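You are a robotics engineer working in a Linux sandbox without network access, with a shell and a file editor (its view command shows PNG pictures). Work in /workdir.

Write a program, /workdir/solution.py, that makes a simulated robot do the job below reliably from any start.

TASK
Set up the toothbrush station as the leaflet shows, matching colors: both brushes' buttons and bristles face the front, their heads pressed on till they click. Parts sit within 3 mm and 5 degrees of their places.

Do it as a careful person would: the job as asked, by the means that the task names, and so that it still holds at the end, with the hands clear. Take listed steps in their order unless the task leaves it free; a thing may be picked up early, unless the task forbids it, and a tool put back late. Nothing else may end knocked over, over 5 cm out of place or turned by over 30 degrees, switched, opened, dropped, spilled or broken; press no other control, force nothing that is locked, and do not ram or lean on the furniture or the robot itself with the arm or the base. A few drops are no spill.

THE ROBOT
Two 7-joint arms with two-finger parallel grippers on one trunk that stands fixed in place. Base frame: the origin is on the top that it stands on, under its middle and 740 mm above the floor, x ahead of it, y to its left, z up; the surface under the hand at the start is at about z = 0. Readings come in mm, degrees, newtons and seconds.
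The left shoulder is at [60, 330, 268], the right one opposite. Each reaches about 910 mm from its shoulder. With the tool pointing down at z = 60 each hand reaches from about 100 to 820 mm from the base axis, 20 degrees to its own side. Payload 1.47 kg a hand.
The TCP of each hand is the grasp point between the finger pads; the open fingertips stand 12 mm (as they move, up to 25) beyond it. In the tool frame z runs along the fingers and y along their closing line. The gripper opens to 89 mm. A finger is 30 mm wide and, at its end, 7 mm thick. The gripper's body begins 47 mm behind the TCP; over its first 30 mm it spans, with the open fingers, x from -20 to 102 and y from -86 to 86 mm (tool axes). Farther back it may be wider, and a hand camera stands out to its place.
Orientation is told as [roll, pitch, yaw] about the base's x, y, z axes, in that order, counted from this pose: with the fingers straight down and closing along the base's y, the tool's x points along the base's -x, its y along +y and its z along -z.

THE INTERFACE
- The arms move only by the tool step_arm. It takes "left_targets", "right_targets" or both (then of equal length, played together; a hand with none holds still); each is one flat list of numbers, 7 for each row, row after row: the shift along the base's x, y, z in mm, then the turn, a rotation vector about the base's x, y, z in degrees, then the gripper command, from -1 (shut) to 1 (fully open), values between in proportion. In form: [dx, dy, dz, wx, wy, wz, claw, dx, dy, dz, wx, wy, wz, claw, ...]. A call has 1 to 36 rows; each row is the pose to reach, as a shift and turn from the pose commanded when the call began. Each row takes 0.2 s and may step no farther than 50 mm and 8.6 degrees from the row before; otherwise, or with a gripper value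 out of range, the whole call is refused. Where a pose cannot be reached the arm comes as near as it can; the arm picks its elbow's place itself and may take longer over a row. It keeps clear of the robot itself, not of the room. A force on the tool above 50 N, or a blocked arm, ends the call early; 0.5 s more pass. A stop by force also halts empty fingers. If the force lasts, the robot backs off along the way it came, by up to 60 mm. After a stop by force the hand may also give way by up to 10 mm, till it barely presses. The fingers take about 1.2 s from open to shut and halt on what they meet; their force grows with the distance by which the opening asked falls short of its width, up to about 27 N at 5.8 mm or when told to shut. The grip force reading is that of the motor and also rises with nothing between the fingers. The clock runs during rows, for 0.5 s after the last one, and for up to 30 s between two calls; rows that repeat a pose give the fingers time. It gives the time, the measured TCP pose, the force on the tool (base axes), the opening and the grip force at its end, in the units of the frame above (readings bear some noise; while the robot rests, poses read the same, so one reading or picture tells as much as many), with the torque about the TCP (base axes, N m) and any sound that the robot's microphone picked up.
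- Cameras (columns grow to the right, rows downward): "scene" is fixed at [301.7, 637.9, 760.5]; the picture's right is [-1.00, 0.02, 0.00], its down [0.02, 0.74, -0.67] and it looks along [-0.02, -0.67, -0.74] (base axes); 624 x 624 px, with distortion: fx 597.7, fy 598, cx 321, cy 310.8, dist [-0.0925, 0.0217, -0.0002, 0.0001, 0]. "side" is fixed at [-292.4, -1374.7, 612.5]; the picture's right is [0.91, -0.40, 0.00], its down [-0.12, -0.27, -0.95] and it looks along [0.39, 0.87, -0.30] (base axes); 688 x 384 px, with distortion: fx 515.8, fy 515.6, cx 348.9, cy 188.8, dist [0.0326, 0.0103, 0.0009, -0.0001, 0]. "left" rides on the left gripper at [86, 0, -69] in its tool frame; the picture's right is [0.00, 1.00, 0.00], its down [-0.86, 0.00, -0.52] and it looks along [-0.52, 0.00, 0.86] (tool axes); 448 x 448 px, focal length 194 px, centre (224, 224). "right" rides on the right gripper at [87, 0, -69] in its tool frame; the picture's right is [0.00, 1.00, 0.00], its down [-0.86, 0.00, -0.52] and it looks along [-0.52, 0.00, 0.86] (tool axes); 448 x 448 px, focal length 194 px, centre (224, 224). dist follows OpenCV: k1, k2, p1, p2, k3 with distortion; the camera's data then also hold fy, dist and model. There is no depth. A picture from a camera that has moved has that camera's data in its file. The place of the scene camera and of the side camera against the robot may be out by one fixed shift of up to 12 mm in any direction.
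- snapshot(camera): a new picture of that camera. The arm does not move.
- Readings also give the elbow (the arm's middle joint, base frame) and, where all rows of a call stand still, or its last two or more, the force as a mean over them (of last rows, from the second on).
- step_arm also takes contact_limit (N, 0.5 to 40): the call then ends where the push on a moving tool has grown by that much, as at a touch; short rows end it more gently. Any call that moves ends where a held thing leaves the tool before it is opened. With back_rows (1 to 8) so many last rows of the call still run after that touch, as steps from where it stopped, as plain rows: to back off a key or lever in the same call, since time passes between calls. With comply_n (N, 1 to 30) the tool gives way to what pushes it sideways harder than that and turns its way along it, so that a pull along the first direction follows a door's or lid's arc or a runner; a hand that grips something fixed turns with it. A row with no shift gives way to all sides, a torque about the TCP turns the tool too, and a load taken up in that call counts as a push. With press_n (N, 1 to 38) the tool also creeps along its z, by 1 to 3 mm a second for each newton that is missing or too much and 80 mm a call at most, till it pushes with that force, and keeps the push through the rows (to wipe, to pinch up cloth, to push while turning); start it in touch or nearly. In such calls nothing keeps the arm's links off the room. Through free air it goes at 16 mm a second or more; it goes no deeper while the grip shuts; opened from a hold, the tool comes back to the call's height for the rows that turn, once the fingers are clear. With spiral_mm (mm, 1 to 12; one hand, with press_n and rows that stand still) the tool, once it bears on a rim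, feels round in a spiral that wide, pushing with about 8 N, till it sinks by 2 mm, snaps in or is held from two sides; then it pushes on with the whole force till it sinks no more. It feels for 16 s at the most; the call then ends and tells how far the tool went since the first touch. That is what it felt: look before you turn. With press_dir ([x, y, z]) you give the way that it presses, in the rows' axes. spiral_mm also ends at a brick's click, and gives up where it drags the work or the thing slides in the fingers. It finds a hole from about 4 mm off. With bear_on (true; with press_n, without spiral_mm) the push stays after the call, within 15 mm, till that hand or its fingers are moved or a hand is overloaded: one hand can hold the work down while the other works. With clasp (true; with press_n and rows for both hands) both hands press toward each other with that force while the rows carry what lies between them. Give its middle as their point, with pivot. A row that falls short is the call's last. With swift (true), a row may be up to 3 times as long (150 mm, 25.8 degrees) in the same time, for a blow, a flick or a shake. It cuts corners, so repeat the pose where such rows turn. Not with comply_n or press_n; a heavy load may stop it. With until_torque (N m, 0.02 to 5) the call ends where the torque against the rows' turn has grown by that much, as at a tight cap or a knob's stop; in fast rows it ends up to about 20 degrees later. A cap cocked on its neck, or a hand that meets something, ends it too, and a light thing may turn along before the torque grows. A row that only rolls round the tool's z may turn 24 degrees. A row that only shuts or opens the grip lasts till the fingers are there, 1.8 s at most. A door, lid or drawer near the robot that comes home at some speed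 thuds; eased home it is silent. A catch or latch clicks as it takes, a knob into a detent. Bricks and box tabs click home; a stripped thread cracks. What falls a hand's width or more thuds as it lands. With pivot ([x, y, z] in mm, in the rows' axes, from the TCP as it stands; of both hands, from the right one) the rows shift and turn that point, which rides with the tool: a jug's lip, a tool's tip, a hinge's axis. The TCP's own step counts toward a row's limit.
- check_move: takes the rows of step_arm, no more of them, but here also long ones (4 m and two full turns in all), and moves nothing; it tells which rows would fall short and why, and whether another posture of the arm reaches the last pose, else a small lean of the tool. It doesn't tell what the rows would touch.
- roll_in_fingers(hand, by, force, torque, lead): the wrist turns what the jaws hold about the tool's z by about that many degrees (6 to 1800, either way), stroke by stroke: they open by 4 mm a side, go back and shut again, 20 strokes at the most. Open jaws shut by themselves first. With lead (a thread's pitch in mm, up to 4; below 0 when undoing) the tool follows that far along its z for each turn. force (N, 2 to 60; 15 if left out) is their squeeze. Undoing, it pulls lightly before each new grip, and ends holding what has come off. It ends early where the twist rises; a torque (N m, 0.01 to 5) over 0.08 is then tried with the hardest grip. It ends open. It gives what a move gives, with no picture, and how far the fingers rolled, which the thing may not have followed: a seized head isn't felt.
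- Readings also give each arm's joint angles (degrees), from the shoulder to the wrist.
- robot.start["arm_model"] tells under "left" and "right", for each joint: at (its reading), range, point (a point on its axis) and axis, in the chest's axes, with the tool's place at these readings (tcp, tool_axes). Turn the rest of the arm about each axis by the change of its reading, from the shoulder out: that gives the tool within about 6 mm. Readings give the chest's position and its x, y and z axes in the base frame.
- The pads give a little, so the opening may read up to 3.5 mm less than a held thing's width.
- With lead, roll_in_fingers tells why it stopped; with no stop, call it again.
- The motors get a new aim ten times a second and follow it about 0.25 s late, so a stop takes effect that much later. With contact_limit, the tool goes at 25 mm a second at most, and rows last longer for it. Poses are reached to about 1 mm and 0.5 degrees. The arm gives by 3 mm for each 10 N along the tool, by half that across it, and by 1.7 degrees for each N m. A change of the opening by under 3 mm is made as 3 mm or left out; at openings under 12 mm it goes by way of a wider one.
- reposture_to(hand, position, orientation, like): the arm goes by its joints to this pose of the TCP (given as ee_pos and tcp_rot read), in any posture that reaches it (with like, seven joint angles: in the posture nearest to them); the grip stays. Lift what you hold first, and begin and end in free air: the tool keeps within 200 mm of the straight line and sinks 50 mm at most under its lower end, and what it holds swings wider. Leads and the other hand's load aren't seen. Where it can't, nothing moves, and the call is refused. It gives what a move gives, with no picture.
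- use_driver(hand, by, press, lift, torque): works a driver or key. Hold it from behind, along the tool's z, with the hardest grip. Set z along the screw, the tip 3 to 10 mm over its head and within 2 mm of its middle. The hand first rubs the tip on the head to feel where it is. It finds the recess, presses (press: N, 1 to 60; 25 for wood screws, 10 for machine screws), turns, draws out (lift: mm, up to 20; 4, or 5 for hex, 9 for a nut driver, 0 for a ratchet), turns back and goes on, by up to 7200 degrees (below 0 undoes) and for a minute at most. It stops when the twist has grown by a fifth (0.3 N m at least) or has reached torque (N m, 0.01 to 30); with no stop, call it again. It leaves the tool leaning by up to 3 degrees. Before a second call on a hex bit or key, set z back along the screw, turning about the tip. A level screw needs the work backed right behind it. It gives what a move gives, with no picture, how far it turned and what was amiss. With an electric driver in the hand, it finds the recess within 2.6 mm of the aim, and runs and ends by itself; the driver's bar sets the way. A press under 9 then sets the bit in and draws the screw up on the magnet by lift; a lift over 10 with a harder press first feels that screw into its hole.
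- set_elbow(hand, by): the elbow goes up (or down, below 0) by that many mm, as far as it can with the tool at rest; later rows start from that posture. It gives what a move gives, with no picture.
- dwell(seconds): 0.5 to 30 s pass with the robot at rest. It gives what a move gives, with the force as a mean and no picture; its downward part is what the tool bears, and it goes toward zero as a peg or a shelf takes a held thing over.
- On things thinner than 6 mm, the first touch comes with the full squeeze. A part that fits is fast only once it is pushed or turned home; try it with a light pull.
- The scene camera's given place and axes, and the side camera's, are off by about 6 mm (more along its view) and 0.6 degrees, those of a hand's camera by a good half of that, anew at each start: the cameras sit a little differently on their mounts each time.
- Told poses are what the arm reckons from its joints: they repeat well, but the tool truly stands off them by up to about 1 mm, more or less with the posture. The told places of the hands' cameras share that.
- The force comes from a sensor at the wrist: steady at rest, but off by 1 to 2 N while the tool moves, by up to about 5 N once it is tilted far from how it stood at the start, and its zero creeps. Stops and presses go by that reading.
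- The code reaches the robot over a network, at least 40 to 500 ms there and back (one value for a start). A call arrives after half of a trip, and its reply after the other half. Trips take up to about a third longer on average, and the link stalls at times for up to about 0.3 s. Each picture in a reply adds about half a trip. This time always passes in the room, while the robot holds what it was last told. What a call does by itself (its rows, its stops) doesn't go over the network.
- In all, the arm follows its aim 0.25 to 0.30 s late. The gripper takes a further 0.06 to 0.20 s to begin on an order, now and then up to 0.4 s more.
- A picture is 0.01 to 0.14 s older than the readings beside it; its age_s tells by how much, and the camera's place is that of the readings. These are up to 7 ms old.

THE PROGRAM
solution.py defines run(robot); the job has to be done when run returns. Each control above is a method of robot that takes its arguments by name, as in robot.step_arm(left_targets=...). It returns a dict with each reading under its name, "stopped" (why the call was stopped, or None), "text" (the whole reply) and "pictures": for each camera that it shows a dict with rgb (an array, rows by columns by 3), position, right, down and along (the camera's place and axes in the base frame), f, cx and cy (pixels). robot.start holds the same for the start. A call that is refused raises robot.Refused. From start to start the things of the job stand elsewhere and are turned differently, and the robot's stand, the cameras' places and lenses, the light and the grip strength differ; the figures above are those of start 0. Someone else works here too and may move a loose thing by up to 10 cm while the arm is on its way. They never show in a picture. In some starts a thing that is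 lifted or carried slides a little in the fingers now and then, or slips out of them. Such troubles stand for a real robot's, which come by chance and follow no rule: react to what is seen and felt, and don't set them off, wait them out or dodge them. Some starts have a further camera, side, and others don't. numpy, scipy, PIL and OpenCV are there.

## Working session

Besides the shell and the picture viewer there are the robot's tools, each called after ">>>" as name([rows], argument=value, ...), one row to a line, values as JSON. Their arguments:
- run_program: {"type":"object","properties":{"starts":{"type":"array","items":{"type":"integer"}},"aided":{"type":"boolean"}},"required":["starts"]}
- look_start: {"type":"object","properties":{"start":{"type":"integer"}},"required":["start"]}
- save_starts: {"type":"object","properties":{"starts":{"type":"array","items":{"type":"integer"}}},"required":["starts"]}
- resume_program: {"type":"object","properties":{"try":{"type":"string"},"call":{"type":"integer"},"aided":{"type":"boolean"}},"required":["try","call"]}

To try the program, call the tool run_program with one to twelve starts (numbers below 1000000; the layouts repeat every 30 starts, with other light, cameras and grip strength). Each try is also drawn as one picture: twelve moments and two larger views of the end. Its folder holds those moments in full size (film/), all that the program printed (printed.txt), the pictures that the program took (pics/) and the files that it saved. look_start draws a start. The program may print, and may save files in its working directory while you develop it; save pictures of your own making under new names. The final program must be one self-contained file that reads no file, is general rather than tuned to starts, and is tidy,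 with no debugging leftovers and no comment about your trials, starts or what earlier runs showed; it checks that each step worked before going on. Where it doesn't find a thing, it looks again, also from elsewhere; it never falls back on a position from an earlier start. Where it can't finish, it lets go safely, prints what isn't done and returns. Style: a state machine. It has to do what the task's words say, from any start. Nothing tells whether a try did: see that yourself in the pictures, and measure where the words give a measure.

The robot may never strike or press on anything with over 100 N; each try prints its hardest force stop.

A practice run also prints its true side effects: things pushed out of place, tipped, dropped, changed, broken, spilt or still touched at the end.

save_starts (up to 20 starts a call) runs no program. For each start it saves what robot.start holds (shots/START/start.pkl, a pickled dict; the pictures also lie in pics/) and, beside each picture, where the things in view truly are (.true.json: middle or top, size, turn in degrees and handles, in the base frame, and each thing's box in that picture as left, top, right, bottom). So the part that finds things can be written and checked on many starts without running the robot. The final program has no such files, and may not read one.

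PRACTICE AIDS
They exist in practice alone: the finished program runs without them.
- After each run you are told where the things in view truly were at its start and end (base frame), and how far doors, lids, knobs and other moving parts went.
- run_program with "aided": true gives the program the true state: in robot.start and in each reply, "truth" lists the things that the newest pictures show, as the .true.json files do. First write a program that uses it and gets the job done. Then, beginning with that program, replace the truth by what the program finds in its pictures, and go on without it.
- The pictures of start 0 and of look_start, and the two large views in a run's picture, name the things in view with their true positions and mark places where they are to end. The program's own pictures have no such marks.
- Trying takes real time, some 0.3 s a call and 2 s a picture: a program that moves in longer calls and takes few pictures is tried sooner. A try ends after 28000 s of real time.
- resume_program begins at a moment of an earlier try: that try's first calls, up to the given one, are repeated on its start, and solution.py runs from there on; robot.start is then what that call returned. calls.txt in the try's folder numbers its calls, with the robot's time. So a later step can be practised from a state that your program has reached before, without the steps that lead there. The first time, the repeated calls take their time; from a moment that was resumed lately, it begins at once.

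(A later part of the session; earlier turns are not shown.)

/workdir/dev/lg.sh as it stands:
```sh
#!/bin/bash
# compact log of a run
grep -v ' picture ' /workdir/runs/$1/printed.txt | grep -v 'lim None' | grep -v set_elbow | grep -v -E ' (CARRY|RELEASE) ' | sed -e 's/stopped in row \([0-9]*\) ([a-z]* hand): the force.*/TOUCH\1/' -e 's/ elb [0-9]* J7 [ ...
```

```bash
cd /workdir; cat src/g_job.py
```

```text
# ---------------------------------------------------------------------- the job

TOUCH = 6
PRESSES = (16, 24, 32)
TRIES_A_PART = 12

# Where a hand stands to look the board over, from the base and toward its own side: x, y, z, yaw, pitch.
OUTLOOKS = ((-100, 250, 260, 15, 0), (-160, 110, 235, 5, -25), (-40, 60, 235, 90, 0), (-60, 190, 240, 170, 0))
# Where it stands to look round one place.
CLOSE_LOOKS = ((-40, 0, 225, 20, 0), (0, -40, 225, 90, 0), (40, 0, 225, 170, 0))
# Where a part that meets its seat's rim is tried next, in mm along and across the line of sight.
HOPS = 1.8 * np.array([(0, 0), (0, 0), (1, 0), (-1, 0), (0.5, 0.9), (-0.5, -0.9), (0.5, -0.9), (-0.5, 0.9), (2, 0),
                       (-2, 0), (0, 0), (1.5, 0.9), (-1.5, -0.9), (1.5, -0.9), (-1.5, 0.9), (3, 0), (-3, 0)])


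class Job:
    """The state machine. Each state is a method that gives the next state, or None at the end."""

    def __init__(self, robot):
        self.robot, readings = robot, dict(robot.start)
        self.arms = [Arm(robot, readings, "right", -1), Arm(robot, readings, "left", 1)]
        self.scene = Scene()
        self.planner = Planner(self.scene, self.arms, self.make_way)
        self.views = [self.view(arm, robot.start["pictures"][arm.name]) for arm in self.arms]
        self.plan, self.pickup, self.ending, self.surveyed = None, 0, False, False
        self.tries, self.searches, self.setbacks = Counter(), Counter(), Counter()

    def run(self):
        state = self.find_station
        while state:
            try:
                state = state()
            except (Halted, self.robot.Refused):
                state = self.recover

    # ------------------------------------------------------------------ what the states share

    @property
    def held(self):
        return next((part for part in self.scene.parts if part.holder), None)

    def view(self, arm, picture):
        return View(arm.camera, picture, arm.tool, [(gripper(round(each.gap)), each.tool) for each in self.arms])

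    def look(self, arm):
        reply = self.robot.snapshot(camera=arm.name)
        arm.readings.update(reply)
        return self.view(arm, reply["pictures"][arm.name])

    def park(self, arm):
        rest = tool_pose((330, 470 * arm.side, 380), 50 * arm.side)
        if distance(arm.aim, rest) > 10:
            arm.move(self.planner.route(arm, rest, CRUISE, 45))

    def make_way(self, arm):
        self.park(next(other for other in self.arms if other is not arm))

    def go(self, arm, goal, lowest=CRUISE, stride=45):
        """Brings a hand to a pose, with the other arm out of its way."""
        self.make_way(arm)
        arm.move(self.planner.route(arm, goal, lowest, stride), stride)
        arm.lift_elbow()

    def views_round(self, arm, centre, outlooks):
        """Pictures from those of these places round a centre that the arm reaches."""
        for x, y, z, yaw, pitch in outlooks:
            tool = tool_pose((centre[0] + x, centre[1] + y * arm.side, z), yaw * arm.side, pitch)
            tool = self.planner.clear_above(arm, tool)
            if tool is not None:
                self.go(arm, tool)
                yield self.look(arm)

    def goal(self):
        """The plan's goal; a seat is taken from where it was seen last."""
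        return self.planner.seat_goals(self.plan.part)[0] if self.plan.goal.length else self.plan.goal

    def tool_at(self, out):
        """The tool's pose with the held part so far out from its goal."""
        goal = self.goal()
        return pose(-goal.way * out) @ goal.pose @ spin(Z, self.plan.spin) @ inverse(self.plan.part.pose)

    def still_out(self):
        return float((self.tool_at(0) - self.plan.arm.tool)[:3, 3] @ self.goal().way)

    def has_slipped(self):
        return self.plan.arm.gap < min(self.plan.hold.width / 2, 9)

    def let_go(self, opening):
        """Opens the fingers, leaves the part where they held it, and draws the hand back."""
        arm, part = self.plan.arm, self.plan.part
        if part.holder:
            part.pose, part.holder, part.pivot = arm.tool @ part.pose, None, part.middle
        arm.set_opening(opening)
        arm.move([backed(arm.aim, 15), backed(arm.aim, 72)], 25)

    # ------------------------------------------------------------------ finding things

    def find_station(self):
        """Finds the board and the base in the first pictures, or else in further ones from high up."""
        scene = self.scene
        for arm in (*self.arms, None):
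            scene.find_board(self.views)
            if scene.board.pose is not None and any(scene.locate(scene.base, views, square(scene.board.centre, BOARD_HALF))
                                                    for views in (self.views, *([view] for view in self.views))):
                scene.calibrate(self.views, [scene.board, scene.base], (10, 6, 3, 1.5))
                return self.survey
            if arm:
                arm.move([tool_pose((300, 170 * arm.side, 380))])
                self.views.append(self.look(arm))
        return self.finish

    def survey(self):
        """Looks the board over with each hand, learns how the cameras sit, and finds the parts."""
        scene = self.scene
        for arm in self.arms:
            self.views += self.views_round(arm, scene.base.centre, OUTLOOKS)
        scene.find_board(self.views)
        scene.calibrate(self.views, [scene.base], (10, 6, 3, 1.5))
        for part in scene.missing():
            scene.locate(part, self.views, square(scene.board.centre, BOARD_HALF + (70, 30)))
        scene.calibrate(self.views, scene.known(scene.board), (2.5, 1.5))
        scene.pegs = [part.pose[:3, 3] for part in scene.known() if part.name.endswith("head")]
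        self.surveyed = True
        return self.choose

    def find(self):
        """Looks for a missing thing: round where it was seen last, then all over the board."""
        scene = self.scene
        thing = min(scene.missing(), key=lambda t: self.searches[t])
        arms = [arm for arm in self.arms if not self.held or arm is not self.held.holder]
        self.searches[thing] += 1
        if thing in scene.last_seen and self.searches[thing] == 1:
            centre = scene.last_seen[thing][:3, 3]
            arm = min(arms, key=lambda a: a.strain(tool_pose((*centre[:2], CRUISE), 90 * a.side)))
            views, area = list(self.views_round(arm, centre, CLOSE_LOOKS)), square(centre, 200)
        else:
            centre = scene.board.centre + (40 - 45 * self.searches[thing] % 90, 0, 0)
            views = [view for arm in arms for view in self.views_round(arm, centre, OUTLOOKS)]
            area = square(scene.board.centre, BOARD_HALF + (130, 130))
        for view in views:
            scene.notice_moves(view)
        for lost in scene.missing():
            if views and scene.locate(lost, views, area):
                self.searches[lost] = 0
        if not self.held:
            return self.choose
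        if thing.pose is None:
            return self.find if self.searches[thing] < 3 else self.finish
        return self.replan

    # ------------------------------------------------------------------ one part

    def choose(self):
        """Plans for the first part in the leaflet's order that is not in its place."""
        scene = self.scene
        part = next((part for part in scene.parts if not part.placed), None)
        if self.ending:
            return self.finish
        needed = [thing for thing in scene.missing() if thing in (part, scene.base)]
        if any(self.searches[thing] < (4 if thing in needed else 2) for thing in scene.missing()):
            return self.find
        if part is None:
            return self.inspect
        self.tries[part] += 1
        self.setbacks.clear()
        if needed or self.tries[part] > TRIES_A_PART:
            return self.finish
        self.plan = self.planner.next_step(part)
        if self.plan:
            return self.approach
        self.tries[part] += 4
        scene.forget(part)
        return self.find

    def approach(self):
        """Looks at the part from close by, as it may have been moved."""
        arm, part, scene = self.plan.arm, self.plan.part, self.scene
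        arm.opening, before = self.plan.opening, part.pose
        self.go(arm, backed(part.pose @ self.plan.grip, look_distance(part, self.plan.grip, arm.opening)))
        view = self.look(arm)
        if not scene.confirm(part, view, LEVEL):
            scene.relocate(part, view)
            return self.choose
        shifted = distance(before, part.pose) > 5 or angle_between(before, part.pose) > 12
        if not scene.follow_base(view) or scene.notice_moves(view, part, scene.base) or shifted:
            return self.choose
        if scene.is_staged(part):
            part.pose = pose((*part.pose[:2, 3], scene.base.pose[2, 3])) @ upright(pose(-part.pose[:3, 3]) @ part.pose)
        return self.grasp

    def grasp(self):
        """Feels its way down to the part, shuts the fingers and checks their gap."""
        plan, arm, part = self.plan, self.plan.arm, self.plan.part
        tool, ready = part.pose @ plan.grip, self.scene.is_engaged(part) or self.scene.is_staged(part)
        arm.move([backed(tool, bite(part, plan.grip, plan.opening) + out) for out in (35, 10)], 25)
        arm.push([tool], TOUCH)
        held = inverse(arm.tool) @ part.pose
        if distance(arm.tool, tool) < 3:
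            arm.set_opening(0)
        if abs(arm.gap - plan.hold.width) > (min(0.9 + 0.2 * self.planner.failures[part, arm, plan.hold], 4) if plan.hold.flat else 4):
            self.planner.failures[part, arm, plan.hold] += 4
            self.scene.forget(part)
            self.let_go(plan.opening)
            return self.choose
        part.pose, part.holder, part.pivot = pose(-Y * apply(held, plan.hold.at)[1]) @ held, arm, np.array(plan.hold.at, float)
        self.pickup = arm.aim[2, 3]
        return self.insert if ready and plan.goal.length else self.carry

    def carry(self):
        """Lifts the part clear and brings it before its goal."""
        lowest, self.pickup = self.pickup + 35, 0
        self.go(self.plan.arm, raised(self.tool_at(self.goal().hover), 20 * (1 + self.goal().way[2])), lowest, 30)
        return self.lose if self.has_slipped() else self.align

    def align(self):
        """Measures the part in the fingers and its goal in one picture."""
        plan, scene = self.plan, self.scene
        view = self.look(plan.arm)
        if self.has_slipped():
            return self.lose
        if not scene.follow_base(view) or scene.notice_moves(view, scene.base):
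            return self.replan
        if not scene.measure_held(plan.part, plan.hold, view):
            return self.put_down if plan.goal.length else self.insert
        grip = inverse(plan.part.pose)
        return self.replan if distance(grip, plan.grip) > 6 or angle_between(grip, plan.grip) > 5 else self.insert

    def replan(self):
        """Plans anew for the held part, after it has slid or something has moved."""
        plan, scene = self.plan, self.scene
        self.setbacks["replan"] += 1
        if scene.base.pose is None:
            return self.find
        if not plan.goal.length or self.setbacks["replan"] > 5 or plan.part.seat.on.pose is None:
            return self.put_down
        held = plan._replace(grip=inverse(plan.part.pose))
        self.plan = self.planner.plan(plan.part, self.planner.seat_goals(plan.part), 90, held) or plan
        return self.put_down if self.plan is plan else self.carry

    def put_down(self):
        """Plans to set the held part down at a free place, to be taken afresh."""
        plan, part = self.plan, self.plan.part
        self.setbacks["put down"] += 1
        held = plan._replace(grip=inverse(part.pose))
        for goals in (self.planner.free_goals, self.planner.lying_goals) if self.setbacks["put down"] < 4 else ():
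            self.plan = self.planner.plan(part, goals(part, plan.arm.tool[:3, 3]), 120, held)
            if self.plan:
                return self.carry
        self.plan = plan
        return self.finish

    def insert(self):
        """Feels the part into its seat, or down onto the board."""
        plan, arm, goal = self.plan, self.plan.arm, self.goal()
        sight = unit(np.cross(goal.way, np.cross(arm.tool[:3, :3] @ (-0.5, 0, 0.87), goal.way)))
        hop = pose(HOPS[self.setbacks["rim"]] @ (sight, np.cross(goal.way, sight)) * bool(goal.length))
        start, reply = max(self.still_out(), 2), {"stopped": None}
        if plan.part.slides and start > goal.length > 0:
            arm.move([hop @ self.tool_at(start), hop @ self.tool_at(min(start, goal.length + 8))], 10)
            start = goal.length - 10
            reply = arm.push([hop @ self.tool_at(start)], TOUCH / 2, 1)
        for stretch in ((start, -5), (-20,)):
            if not reply["stopped"]:
                reply = arm.push([hop @ self.tool_at(out) for out in stretch], TOUCH)
        plan.part.clicked |= plan.part.clicks and has_clicked(reply)
        if self.has_slipped():
            return self.lose
        if goal.length and self.still_out() > (3 if plan.part.slides else goal.length - 3.5):
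            return self.back_off
        return self.press if goal.length and plan.part.clicks else self.release

    def back_off(self):
        """The part has met its seat's rim: that tells how far it hangs out, and it is tried a little aside."""
        arm, part, goal = self.plan.arm, self.plan.part, self.goal()
        early = self.still_out() - goal.length
        if 2 < early < 15:
            part.pose = inverse(arm.tool) @ pose(goal.way * early) @ arm.tool @ part.pose
        self.setbacks["rim"] += 1
        spent = self.setbacks["rim"] == len(HOPS)
        afresh = spent or early >= 15 or not HOPS[self.setbacks["rim"]].any()
        arm.move([pose(-goal.way * max(5, (goal.hover - self.still_out()) * afresh)) @ arm.aim], 20)
        if spent:
            self.setbacks["rim"] = 0
            return self.put_down
        return self.align if afresh else self.insert

    def press(self):
        """Presses a head on, harder each time, till it clicks."""
        arm, part = self.plan.arm, self.plan.part
        for limit in PRESSES:
            if not part.clicked:
                deeper = max(self.still_out(), 0) + 0.3 * limit + 2.5
                part.clicked = has_clicked(arm.push([pose(self.goal().way * deeper) @ arm.aim], limit))
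        return self.release

    def release(self):
        plan, goal = self.plan, self.goal()
        self.let_go(plan.release)
        rest = self.scene.seat_pose(plan.part) if goal.length else goal.pose
        shift = (rest - plan.part.pose)[:3, 3]
        plan.part.pose = pose(shift * np.maximum(abs(goal.way), Z).round()) @ plan.part.pose
        return self.verify

    def verify(self):
        """Looks whether the part has stayed where it was put, and is in its place."""
        part, scene = self.plan.part, self.scene
        view = self.look(self.plan.arm)
        steady = scene.follow_base(view)
        if not steady or not scene.confirm(part, view, SEATED if self.plan.goal.length else LEVEL):
            scene.forget(part)
        else:
            part.placed = scene.is_in_place(part, min(1.5, 0.5 * (self.tries[part] - 1)))
        scene.notice_moves(view, part)
        return self.choose

    def lose(self):
        """The part has left the fingers."""
        arm, part = self.plan.arm, self.plan.part
        part.pose, arm.opening = arm.tool @ part.pose, self.plan.release
        self.scene.forget(part)
        arm.set_opening(arm.opening)
        return self.choose

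    # ------------------------------------------------------------------ trouble, and the end

    def recover(self):
        """A move was stopped, fell short or was refused."""
        self.tries["halts"] += 1
        if self.held:
            with suppress(self.robot.Refused):
                self.plan.arm.set_opening(0)
            if self.has_slipped():
                return self.lose
        if self.tries["halts"] > 15:
            return self.give_up
        if self.held:
            self.setbacks["halt"] += 1
            return self.carry if self.setbacks["halt"] == 1 else self.put_down
        if self.plan:
            self.planner.failures[self.plan.part, self.plan.arm, self.plan.hold] += 8
        return self.choose if self.surveyed else self.find_station

    def give_up(self):
        """Sets down what is held before it ends."""
        first, self.ending = not self.ending, True
        return self.put_down if first and self.held else self.finish

    def inspect(self):
        """A last look at the whole station from the front."""
        scene, arm = self.scene, self.plan.arm
        for view in self.views_round(arm, scene.base.centre, [(-170, 0, 250, 10, -25)]):
            if scene.follow_base(view):
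                scene.notice_moves(view, scene.base)
                for part in scene.parts:
                    if part.placed and scene.is_bare(part) and scene.confirm(part, view, SEATED):
                        part.placed = scene.is_in_place(part, 1.5)
        self.tries["inspections"] += 1
        done = all(part.placed for part in scene.parts)
        return self.finish if done or self.tries["inspections"] > 3 else self.choose

    def finish(self):
        """Lowers and lets go of what is still held, takes the hands away and tells what is not done."""
        for step in (self.lower, *(partial(self.park, arm) for arm in self.arms)):
            with suppress(Halted, self.robot.Refused):
                step()
        left = [part.name for part in self.scene.parts if not part.placed]
        print("Not in place: " + ", ".join(left) if left else "The toothbrush station is set up.")

    def lower(self):
        if self.held:
            arm = self.held.holder
            for _ in range(4):
                if arm.push([raised(arm.aim, -90)], TOUCH)["stopped"]:
                    break
            self.let_go(self.plan.release)


def has_clicked(reply):
    return bool(re.search("snap|click", str(reply.get("heard"))))


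def run(robot):
    Job(robot).run()
```

```bash
cd /workdir; cat dev/rec.py dev/build.py dev/tp.py dev/show.py
```

```text
# ====================================================================== development recorder (not in the final file)
import pickle, time, traceback
np.set_printoptions(precision=1, suppress=True, linewidth=220)
TN={'board':'toothbrush board','base':'toothbrush station base','drawer':'drip drawer','sand timer':'sand timer','cover':'brush head cover','cup':'upturned gargle cup','blue handle':'blue toothbrush handle','pink handle':'pink toothbrush handle',**{c+' head':c+' brush head' for c in('green','yellow','blue','pink')}}
class Tape:
    def __init__(s,robot):
        s.r=robot; s.Refused=robot.Refused; s.truth={}; s.t=0; s.state=''; s.job=None
        s.start=dict(robot.start); s.start['pictures']={k:v for k,v in robot.start['pictures'].items() if k in('left','right')}
        s.calls=[('start',{},s.start,'',None)]; s.see(s.start)
    def see(s,r):
        s.truth.update({t['name']:t for t in r.get('truth') or []}); s.t=r.get('time_s',s.t)
    def __getattr__(s,name):
        def call(**kw):
            try: r=getattr(s.r,name)(**kw)
            except s.Refused as e:
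                print('      REFUSED',name,e); s.calls.append((name,kw,None,s.state,None)); raise
            sc=s.job.scene; belief={t.name:(None if t.pose is None else t.pose.copy(),t.holder and t.holder.name,t.placed) for t in [sc.board,sc.base]+sc.parts} if name=='snapshot' else None
            s.calls.append((name,kw,r,s.state,belief)); s.see(r); n=len(s.calls)-1
            if name=='step_arm':
                h='left' if 'left_targets' in kw else 'right'; arm=next(a for a in s.job.arms if a.name==h)
                miss=np.array(r[h+'_ee_pos'])-arm.aim[:3,3]-kw[h+'_targets'][-7:-4]
                print(f'      #{n} {h[0]} rows {len(kw[h+"_targets"])//7} lim {kw.get("contact_limit")} at',r[h+'_ee_pos'],r[h+'_tcp_rot'],'miss',miss,'F',r[h+'_contact_force'],'gap',r[h+'_finger_gap'],'elb',round(r[h+'_elbow'][2]),'J7',round(r[h+'_joint angles'][6]),(r['stopped'] or '')[:90].replace("the force on the tool changed by as much as was asked; the comman","touch"),r.get('heard',''))
            elif name=='check_move':
                if 'every row' not in r['text']: print(f'      #{n} check',r['text'][:300].replace('\n',' | '))
            elif name!='snapshot': print(f'      #{n}',name,kw)
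            else: print(f'      #{n} picture {kw["camera"]}', 'readings' if 'left_ee_pos' in r else '')
            return r
        return call
    def err(s,th):
        t=s.truth.get(TN[th.name])
        if th.pose is None: return th.name+' MISSING'
        p=th.holder.tool@th.pose if th.holder else th.pose; c=apply(p,th.middle)
        if t is None: return f'{th.name} at {c} yaw {lean_and_yaw(p)[1]:.0f} lean {lean(p):.0f}'
        return f"{th.name} err {c-t['centre']}"+(f" yaw {nearest_turn(lean_and_yaw(p)[1]-t['yaw']-90):.1f}" if th.faced else '')+f" lean {lean(p):.1f}/{t.get('tilt')}"
def run(robot):
    tape=Tape(robot); job=tape.job=Job(tape); sc=job.scene; T0=time.time(); notes=[]
    def wrap(name):
        f=getattr(job,name)
        def g():
            tape.state=name; t0=time.process_time(); p0=job.plan; del notes[:]
            try: return f()
            finally:
                p=job.plan; x=''
                if name in('choose','replan','put_down') and p and p is not p0 and p.part.pose is not None:
                    t=p.arm.aim if p.part.holder else p.part.pose@p.grip; e=p.goal.pose@spin(Z,p.spin)@p.grip
                    x=f'{p.part.name} {p.arm.name} hold z{p.hold.at[2]} pick {np.r_[p.arm.posture(t)[0][:2],p.arm.posture(t)[1:]]} place {np.r_[p.arm.posture(e)[0][:2],p.arm.posture(e)[1:]]} open {p.opening} rel {p.release} {"SEAT" if p.goal.length else "ASIDE"}'
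                elif name in('find_station','survey','find','inspect'):
                    x=''.join('\n        '+tape.err(t) for t in [sc.board,sc.base]+sc.parts*(name!='find_station'))+'\n        mounts '+str([np.round(a.camera.mount,2).tolist() for a in job.arms])
                elif p and name in('approach','align','verify','insert','press','grasp'):
                    x=tape.err(p.part)+' | '+tape.err(sc.base)
                    if name=='align' and p.part.holder: d=p.part.pose@p.grip; x+=f' | in hand {apply(p.part.pose,p.part.pivot)-apply(inverse(p.grip),p.part.pivot)} {turn_between(SAME,d)}'
                    if name in('insert','press') and p.part.holder: x+=f' | out {job.still_out():.1f}'
                    if name=='verify' and p.part.pose is not None and sc.base.pose is not None: x+=f' | off {np.array(sc.offset(p.part,p.part.pose))} placed {p.part.placed}'
                if notes and name!='survey': x+='\n        fits '+' '.join(notes)
                print(f'{tape.t:5.0f} {time.time()-T0:5.0f} {name.upper():9s} {time.process_time()-t0:.1f}s',x)
        return g
    for n in 'find_station survey find choose approach grasp carry align replan put_down insert back_off press release verify lose recover give_up inspect finish'.split():
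        if hasattr(job,n): setattr(job,n,wrap(n))
    refine,forget=sc.refine,sc.forget
    def refine2(thing,*a,**k):
        m=refine(thing,*a,**k); notes.append(f'{thing.name}:{m.share:.2f}/{m.length:.0f}'); return m
    def forget2(thing): print('      FORGET',thing.name); forget(thing)
    sc.refine,sc.forget=refine2,forget2
    try: job.run()
    except Exception: print(traceback.format_exc())
    finally: pickle.dump(tape.calls,open('tape.pkl','wb'))
import sys; from lib import *
src=source()
if sys.argv[1:]!=['final']: src+=open('/workdir/dev/rec.py').read()
open('/workdir/solution.py','w').write(src); print(len(src.splitlines()),'lines')
"""replay helpers for recorded tapes"""
from dv import *
import glob
def tape(run):
    return pickle.load(open(glob.glob(f'/workdir/runs/{run}/**/tape.pkl',recursive=True)[0],'rb'))
class Shot: pass
def shots(run,cams=None):
    """each picture of a tape: .n .hand .view .state .belief .truth .rd"""
    cams=cams or {h:Camera() for h in('left','right')}; rd={}; truth={}; out=[]
    for n,(name,kw,r,state,belief) in enumerate(tape(run)):
        if not r: continue
        rd.update(r); truth.update({t['name']:t for t in r.get('truth') or []})
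        if name in('start','snapshot'):
            for h in ('right','left') if name=='start' else [kw['camera']]:
                s=Shot(); s.n=n; s.hand=h; s.view=mkview(cams,h,r['pictures'][h],rd); s.state=state; s.belief=belief; s.truth=dict(truth); s.rd=dict(rd); out.append(s)
    return out,cams
def report(sc,L,things=None):
    for t in things or [sc.board,sc.base]+sc.parts:
        print('  ',t.name,None if t.pose is None else err(t,L))
"""python show.py RUN n1 n2 ... : pictures of a tape with the beliefs that followed drawn in"""
from tp import *
import re
def mounts(run,cams):
    m=[eval(l.split('mounts')[1]) for l in open(f'/workdir/runs/{run}/printed.txt') if l.strip().startswith('mounts')]
    cams['right'].mount,cams['left'].mount=map(np.array,m[min(1,len(m)-1)])
class Hand:
    def __init__(s,n): s.name=n
def scene_of(belief):
    sc=Scene()
    for t in [sc.board,sc.base]+sc.parts:
        t.pose,h,t.placed=belief[t.name]; t.holder=h and Hand(h)
        if h: t.pivot=np.array(t.holds[0].at,float)
    return sc
if __name__=='__main__':
    run=sys.argv[1]; S,cams=shots(run); mounts(run,cams); ims=[]; raw='raw' in sys.argv; sca=next((float(a[1:]) for a in sys.argv if a[0]=='x'),2)
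    for s in S:
        if str(s.n) in sys.argv[2:]:
            sc=scene_of(s.belief)
            im=overlay(s.view,sc.known(),s=2) if not raw else np.ascontiguousarray(cv2.resize(s.view.rgb[::-1,::-1,::-1].astype(np.uint8),None,fx=2,fy=2,interpolation=cv2.INTER_CUBIC))
            im=cv2.resize(im,None,fx=sca/2,fy=sca/2,interpolation=cv2.INTER_AREA); cv2.putText(im,f'{s.n} {s.hand} {s.state}',(5,20),0,.6,(0,0,255),2); ims.append(im)
    sheet(ims,min(len(ims),max(1,int(2000/448/sca))))
```

```bash
cd /workdir; dev/lg.sh 019_start37 260 | head -120
```

```text
    0     1 FIND_STATION 0.5s 
        board err [ 1.2 -1.5 -6.3] yaw -0.1 lean 0.2/0
        base err [ 2.  -0.6 -0.8] yaw -0.1 lean 0.5/0
        mounts [[-0.18, -0.68, 5.11, -0.04, -0.0, 0.1], [0.25, 0.03, -2.71, 0.12, -0.07, -0.09]]
        fits base:0.79/2106 base:0.79/2105 board:0.91/650
   37   253 SURVEY    9.8s 
        board err [ 0.4 -0.2 -6.4] yaw -0.1 lean 0.2/0
        base err [ 0.4 -0.1 -0.1] yaw -0.1 lean 0.1/0
        drawer err [ 0.5  0.7 -1. ] yaw -0.1 lean 0.5/0
        sand timer err [1.  0.4 0.1] lean 0.1/0
        yellow head err [-0.2 -0.4 -0.8] yaw 0.1 lean 0.1/0
        green head err [-0.1 -0.6 -0.7] yaw 0.6 lean 0.2/0
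        cover err [ 0.4 -1.  -1.9] lean 0.3/0
        cup err [ 1.   1.1 -0.6] lean 0.2/0
        pink handle err [ 0.6  0.6 -0.1] yaw 0.1 lean 0.2/0
        blue handle err [ 0.8  0.5 -0.3] yaw -0.7 lean 0.3/0
        blue head err [-0.5 -1.  -1.7] yaw 0.3 lean 0.3/0
        pink head err [-0.2 -0.7 -1.4] yaw -2.3 lean 0.2/0
        mounts [[2.04, -1.62, 3.61, -0.08, -0.04, -0.12], [2.6, -1.46, -3.85, 0.05, -0.31, -0.22]]
   37   321 CHOOSE    0.5s drawer left hold z10 pick [  0.3  -0.4  34.9  85.2 147. ] place [ -0.1   0.  179.9 247.8 258.5] open 32 rel 30 ASIDE
   54   365 APPROACH  0.2s drawer err [ 0.5  0.4 -0.7] yaw -0.1 lean 0.5/0 
        fits drawer:0.85/1461 base:0.86/845
      #23 l rows 7 lim 6 at [203.7, 159.4, 36.8] [0.0, -0.4, 34.7] miss [-0.  -0.6  0.4] F [0.0, -0.1, 0.4] gap 32.0  
   60   400 GRASP     0.0s drawer err [ 0.1 -0.4 -0.9] yaw 0.4 lean 0.6/0 
      FORGET base
   66   426 ALIGN     0.2s drawer err [ 0.2 -0.1 -1.2] yaw 0.1 lean 0.2/0 | in hand [-0.4 -0.   0.4] [-0.  -0.1 -0.2]
        fits base:0.53/609 base:0.20/102 base:0.64/606
   66   426 REPLAN    0.0s 
   66   427 PUT_DOWN  0.1s drawer left hold z10 pick [ -0.1  -0.  179.8 247.6 260.8] place [  0.   -0.1 179.8 258.6 342.4] open 32 rel 30 ASIDE
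   69   433 ALIGN     0.2s drawer err [ 0.9  0.2 -0.7] yaw -0.2 lean 0.8/0 | in hand [1.1 0.1 0.1] [-0.5  0.6  0.3]
        fits base:0.00/0 drawer:0.79/1650 drawer:0.12/1071 drawer:0.26/1624
      #30 l rows 9 lim 6 at [140.9, -80.8, 36.9] [-0.5, -0.3, -179.8] miss [ 0.  -0.7  4.1] F [-0.2, 0.3, 0.7] gap 16.0 TOUCH9
   72   441 INSERT    0.0s drawer err [ 0.3 -0.6 -1.2] yaw 0.1 lean 0.2/0 | out -0.9
   75   448 VERIFY    0.1s drawer err [ 0.4 -0.9 -0.7] yaw -0.0 lean 0.1/0 | off [140.9 129.1   0.1   0.2] placed False
        fits base:0.00/0 drawer:0.95/1475
   81   459 CHOOSE    0.2s drawer right hold z10 pick [ -0.1   0.   -0.   71.9 187.3] place [ -0.   -0.1  -0.2  70.9 325.2] open 32 rel 30 ASIDE
      FORGET base
   87   469 APPROACH  0.3s drawer err [-0.9 -1.1 -0.6] yaw -0.5 lean 0.1/0 
        fits drawer:0.86/820 base:0.44/350 base:0.05/130 base:0.18/298
      #39 r rows 7 lim 6 at [140.2, -80.6, 37.4] [0.0, 0.3, -0.6] miss [-0.3  0.1  0.2] F [-0.4, 0.5, 0.2] gap 32.4  
   93   478 GRASP     0.0s drawer err [-0.8 -0.  -0.3] yaw -0.5 lean 0.5/0 
   96   487 ALIGN     0.3s drawer err [-1.7 -0.8 -0.1] yaw -0.5 lean 0.9/2 | in hand [ 1.3 -1.   1.1] [-0.1  0.7 -0.1]
        fits base:0.48/67 drawer:0.65/361 drawer:0.58/235 drawer:0.57/230
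      #43 r rows 7 lim 6 at [194.1, 49.6, 36.7] [0.1, -1.2, -0.2] miss [0.1 0.6 4.3] F [-0.2, -0.1, 0.5] gap 16.0 TOUCH7
   98   494 INSERT    0.0s drawer err [-2.1 -0.4 -0.7] yaw -0.1 lean 0.6/0 | out -0.7
      FORGET base
      FORGET drawer
  102   501 VERIFY    0.2s drawer MISSING 
        fits base:0.43/385 base:0.12/269 base:0.92/379
  102   501 CHOOSE    0.0s 
  113   521 FIND      1.2s 
        board err [ 0.4 -0.2 -6.4] yaw -0.1 lean 0.2/0
        base err [ 1.  -0.6 -0.4] yaw -0.2 lean 0.2/0
        drawer err [-0.4 -0.2 -0.6] yaw -0.3 lean 0.1/0
        sand timer err [1.  0.4 0.1] lean 0.1/0
        yellow head err [-0.2 -0.4 -0.8] yaw 0.1 lean 0.1/0
        green head err [-0.1 -0.6 -0.7] yaw 0.6 lean 0.2/0
        cover err [ 0.4 -1.  -0.9] lean 0.3/0
        cup err [ 1.   1.1 -0.6] lean 0.2/0
        pink handle err [ 0.6  0.6 -0.1] yaw 0.1 lean 0.2/0
        blue handle err [ 0.8  0.5 -0.3] yaw -0.7 lean 0.3/0
        blue head err [-0.5 -1.  -0.7] yaw 0.3 lean 0.3/0
        pink head err [-0.2 -0.7 -0.4] yaw -2.3 lean 0.2/0
        mounts [[2.04, -1.62, 3.61, -0.08, -0.04, -0.12], [2.6, -1.46, -3.85, 0.05, -0.31, -0.22]]
        fits drawer:0.90/1859 drawer:0.88/1964 drawer:0.61/2031 drawer:0.38/1745 drawer:0.40/1898
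  119   530 CHOOSE    0.1s drawer left hold z10 pick [ -0.1   0.  179.7 244.  235.5] place [ -0.1   0.1 179.8 247.5 258.7] open 32 rel 30 ASIDE
  125   540 APPROACH  0.2s drawer err [ 0.8 -0.1 -0.5] yaw -0.3 lean 0.3/0 
        fits drawer:0.93/1461 base:0.63/710
      #58 l rows 7 lim 6 at [195.6, 49.4, 36.7] [0.3, -0.5, 179.8] miss [-0.5  0.2  0.2] F [0.2, 0.0, -0.3] gap 32.8  
  130   550 GRASP     0.0s drawer err [ 0.9  0.2 -0.4] yaw -0.3 lean 0.3/0 
  133   556 RECOVER   0.0s 
      FORGET drawer
  134   558 LOSE      0.0s 
  134   558 CHOOSE    0.0s 
  152   597 FIND      1.3s 
        board err [ 0.4 -0.2 -6.4] yaw -0.1 lean 0.2/0
        base err [ 1.  -0.6 -0.4] yaw -0.2 lean 0.2/0
        drawer err [ 0.2 -0.9 -0.6] yaw -0.5 lean 0.1/0
        sand timer err [1.  0.4 0.1] lean 0.1/0
        yellow head err [-0.2 -0.4 -0.8] yaw 0.1 lean 0.1/0
        green head err [-0.1 -0.6 -0.7] yaw 0.6 lean 0.2/0
        cover err [ 0.4 -1.  -0.9] lean 0.3/0
        cup err [ 1.   1.1 -0.6] lean 0.2/0
        pink handle err [ 0.6  0.6 -0.1] yaw 0.1 lean 0.2/0
        blue handle err [ 0.8  0.5 -0.3] yaw -0.7 lean 0.3/0
        blue head err [-0.5 -1.  -0.7] yaw 0.3 lean 0.3/0
        pink head err [-0.2 -0.7 -0.4] yaw -2.3 lean 0.2/0
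        mounts [[2.04, -1.62, 3.61, -0.08, -0.04, -0.12], [2.6, -1.46, -3.85, 0.05, -0.31, -0.22]]
        fits drawer:0.89/2372 drawer:0.90/2375 drawer:0.75/2007 drawer:0.42/2168 drawer:0.43/2170
  159   610 CHOOSE    0.2s drawer left hold z10 pick [ -0.1  -0.1 180.5 248.  235.7] place [ -0.1   0.1 179.8 247.5 258.7] open 32 rel 30 ASIDE
      FORGET base
  165   622 APPROACH  0.3s drawer err [ 1.1 -0.8 -0.6] yaw -0.6 lean 0.3/0 
        fits drawer:0.94/1459 base:0.46/498 base:0.12/255 base:0.08/279
      #75 l rows 7 lim 6 at [180.6, 41.6, 36.2] [0.3, -0.2, -179.5] miss [ 0.2 -0.4 -0.1] F [-0.2, 0.0, -0.3] gap 32.8  
  170   633 GRASP     0.0s drawer err [ 1.  -0.2 -0.7] yaw -0.6 lean 0.3/0 
  173   640 ALIGN     0.2s drawer err [ 0.2 -0.4 -1. ] yaw 0.1 lean 1.4/0 | in hand [-0.1  0.7  1.2] [ 0.3  1.4 -0.1]
        fits base:0.88/206 drawer:0.74/1527 drawer:0.53/1687 drawer:0.40/1948
      #79 l rows 7 lim 6 at [186.7, 20.2, 36.3] [0.2, -1.1, 179.5] miss [-0.3 -0.6  3.3] F [-0.9, 0.9, 2.7] gap 16.0 TOUCH7
  176   648 INSERT    0.0s drawer err [ 1.  -0.9 -2.5] yaw -0.4 lean 0.3/0 | out -1.7
      FORGET base
  179   656 VERIFY    0.2s drawer err [ 0.7 -0.6 -0.1] yaw -0.5 lean 0.0/0 | off [92.8  4.9  0.2  0.3] placed False
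        fits base:0.56/588 base:0.58/556 base:0.23/401 drawer:0.93/1366
  179   657 CHOOSE    0.1s drawer left hold z10 pick [ -0.   -0.  179.5 247.3 259. ] place [  0.   -0.2 179.7 235.  306.7] open 32 rel 30 SEAT
      FORGET base
  182   662 APPROACH  0.3s drawer err [ 0.8 -0.5 -0.3] yaw -0.6 lean 0.0/0 
        fits drawer:0.94/1448 base:0.46/572 base:0.39/570 base:0.21/387
      #87 l rows 7 lim 6 at [186.0, 19.5, 36.3] [-0.2, 0.0, 179.6] miss [-0.1 -0.5 -0.1] F [0.1, 0.3, -0.3] gap 32.8  
  188   673 GRASP     0.0s drawer err [ 0.8 -0.3 -0.3] yaw -0.1 lean 0.0/0 
      #90 l rows 18 lim 3.0 at [206.7, 16.0, 41.3] [-0.2, -0.1, 179.6] miss [-9.5 -0.  -0.4] F [-0.7, -0.1, 0.5] gap 16.0 TOUCH11
  192   685 INSERT    0.0s drawer err [ 3.5 -0.4  2.6] yaw 0.4 lean 0.1/2 | out 71.9
  193   687 BACK_OFF  0.0s 
      FORGET base
  193   689 ALIGN     0.3s drawer err [ 4.9 -0.8  0.8] yaw -0.3 lean 2.9/3 | in hand [ 1.4 -0.1 -1.5] [-0.1 -3.   0.4]
        fits base:0.46/579 base:0.19/510 base:0.17/126 drawer:0.54/1662 drawer:0.45/1382 drawer:0.31/1846
      #94 l rows 20 lim 3.0 at [196.2, 15.3, 41.6] [-0.1, 3.3, 180.0] miss [-17.8  -0.6   1.4] F [0.2, 0.0, 2.5] gap 16.0 TOUCH4
  196   700 INSERT    0.0s drawer err [4.3 0.1 1.7] yaw -0.4 lean 0.3/6 | out 80.2
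  198   706 BACK_OFF  0.0s 
      #97 l rows 15 lim 3.0 at [191.7, 15.3, 41.4] [-0.1, 3.3, -179.5] miss [-14.5  -0.6   3. ] F [-0.3, 1.4, 2.7] gap 16.0 TOUCH3
  200   715 INSERT    0.0s drawer err [12.6 -0.4  1.5] yaw 0.1 lean 0.3/6 | out 76.9
  201   719 BACK_OFF  0.0s 
```

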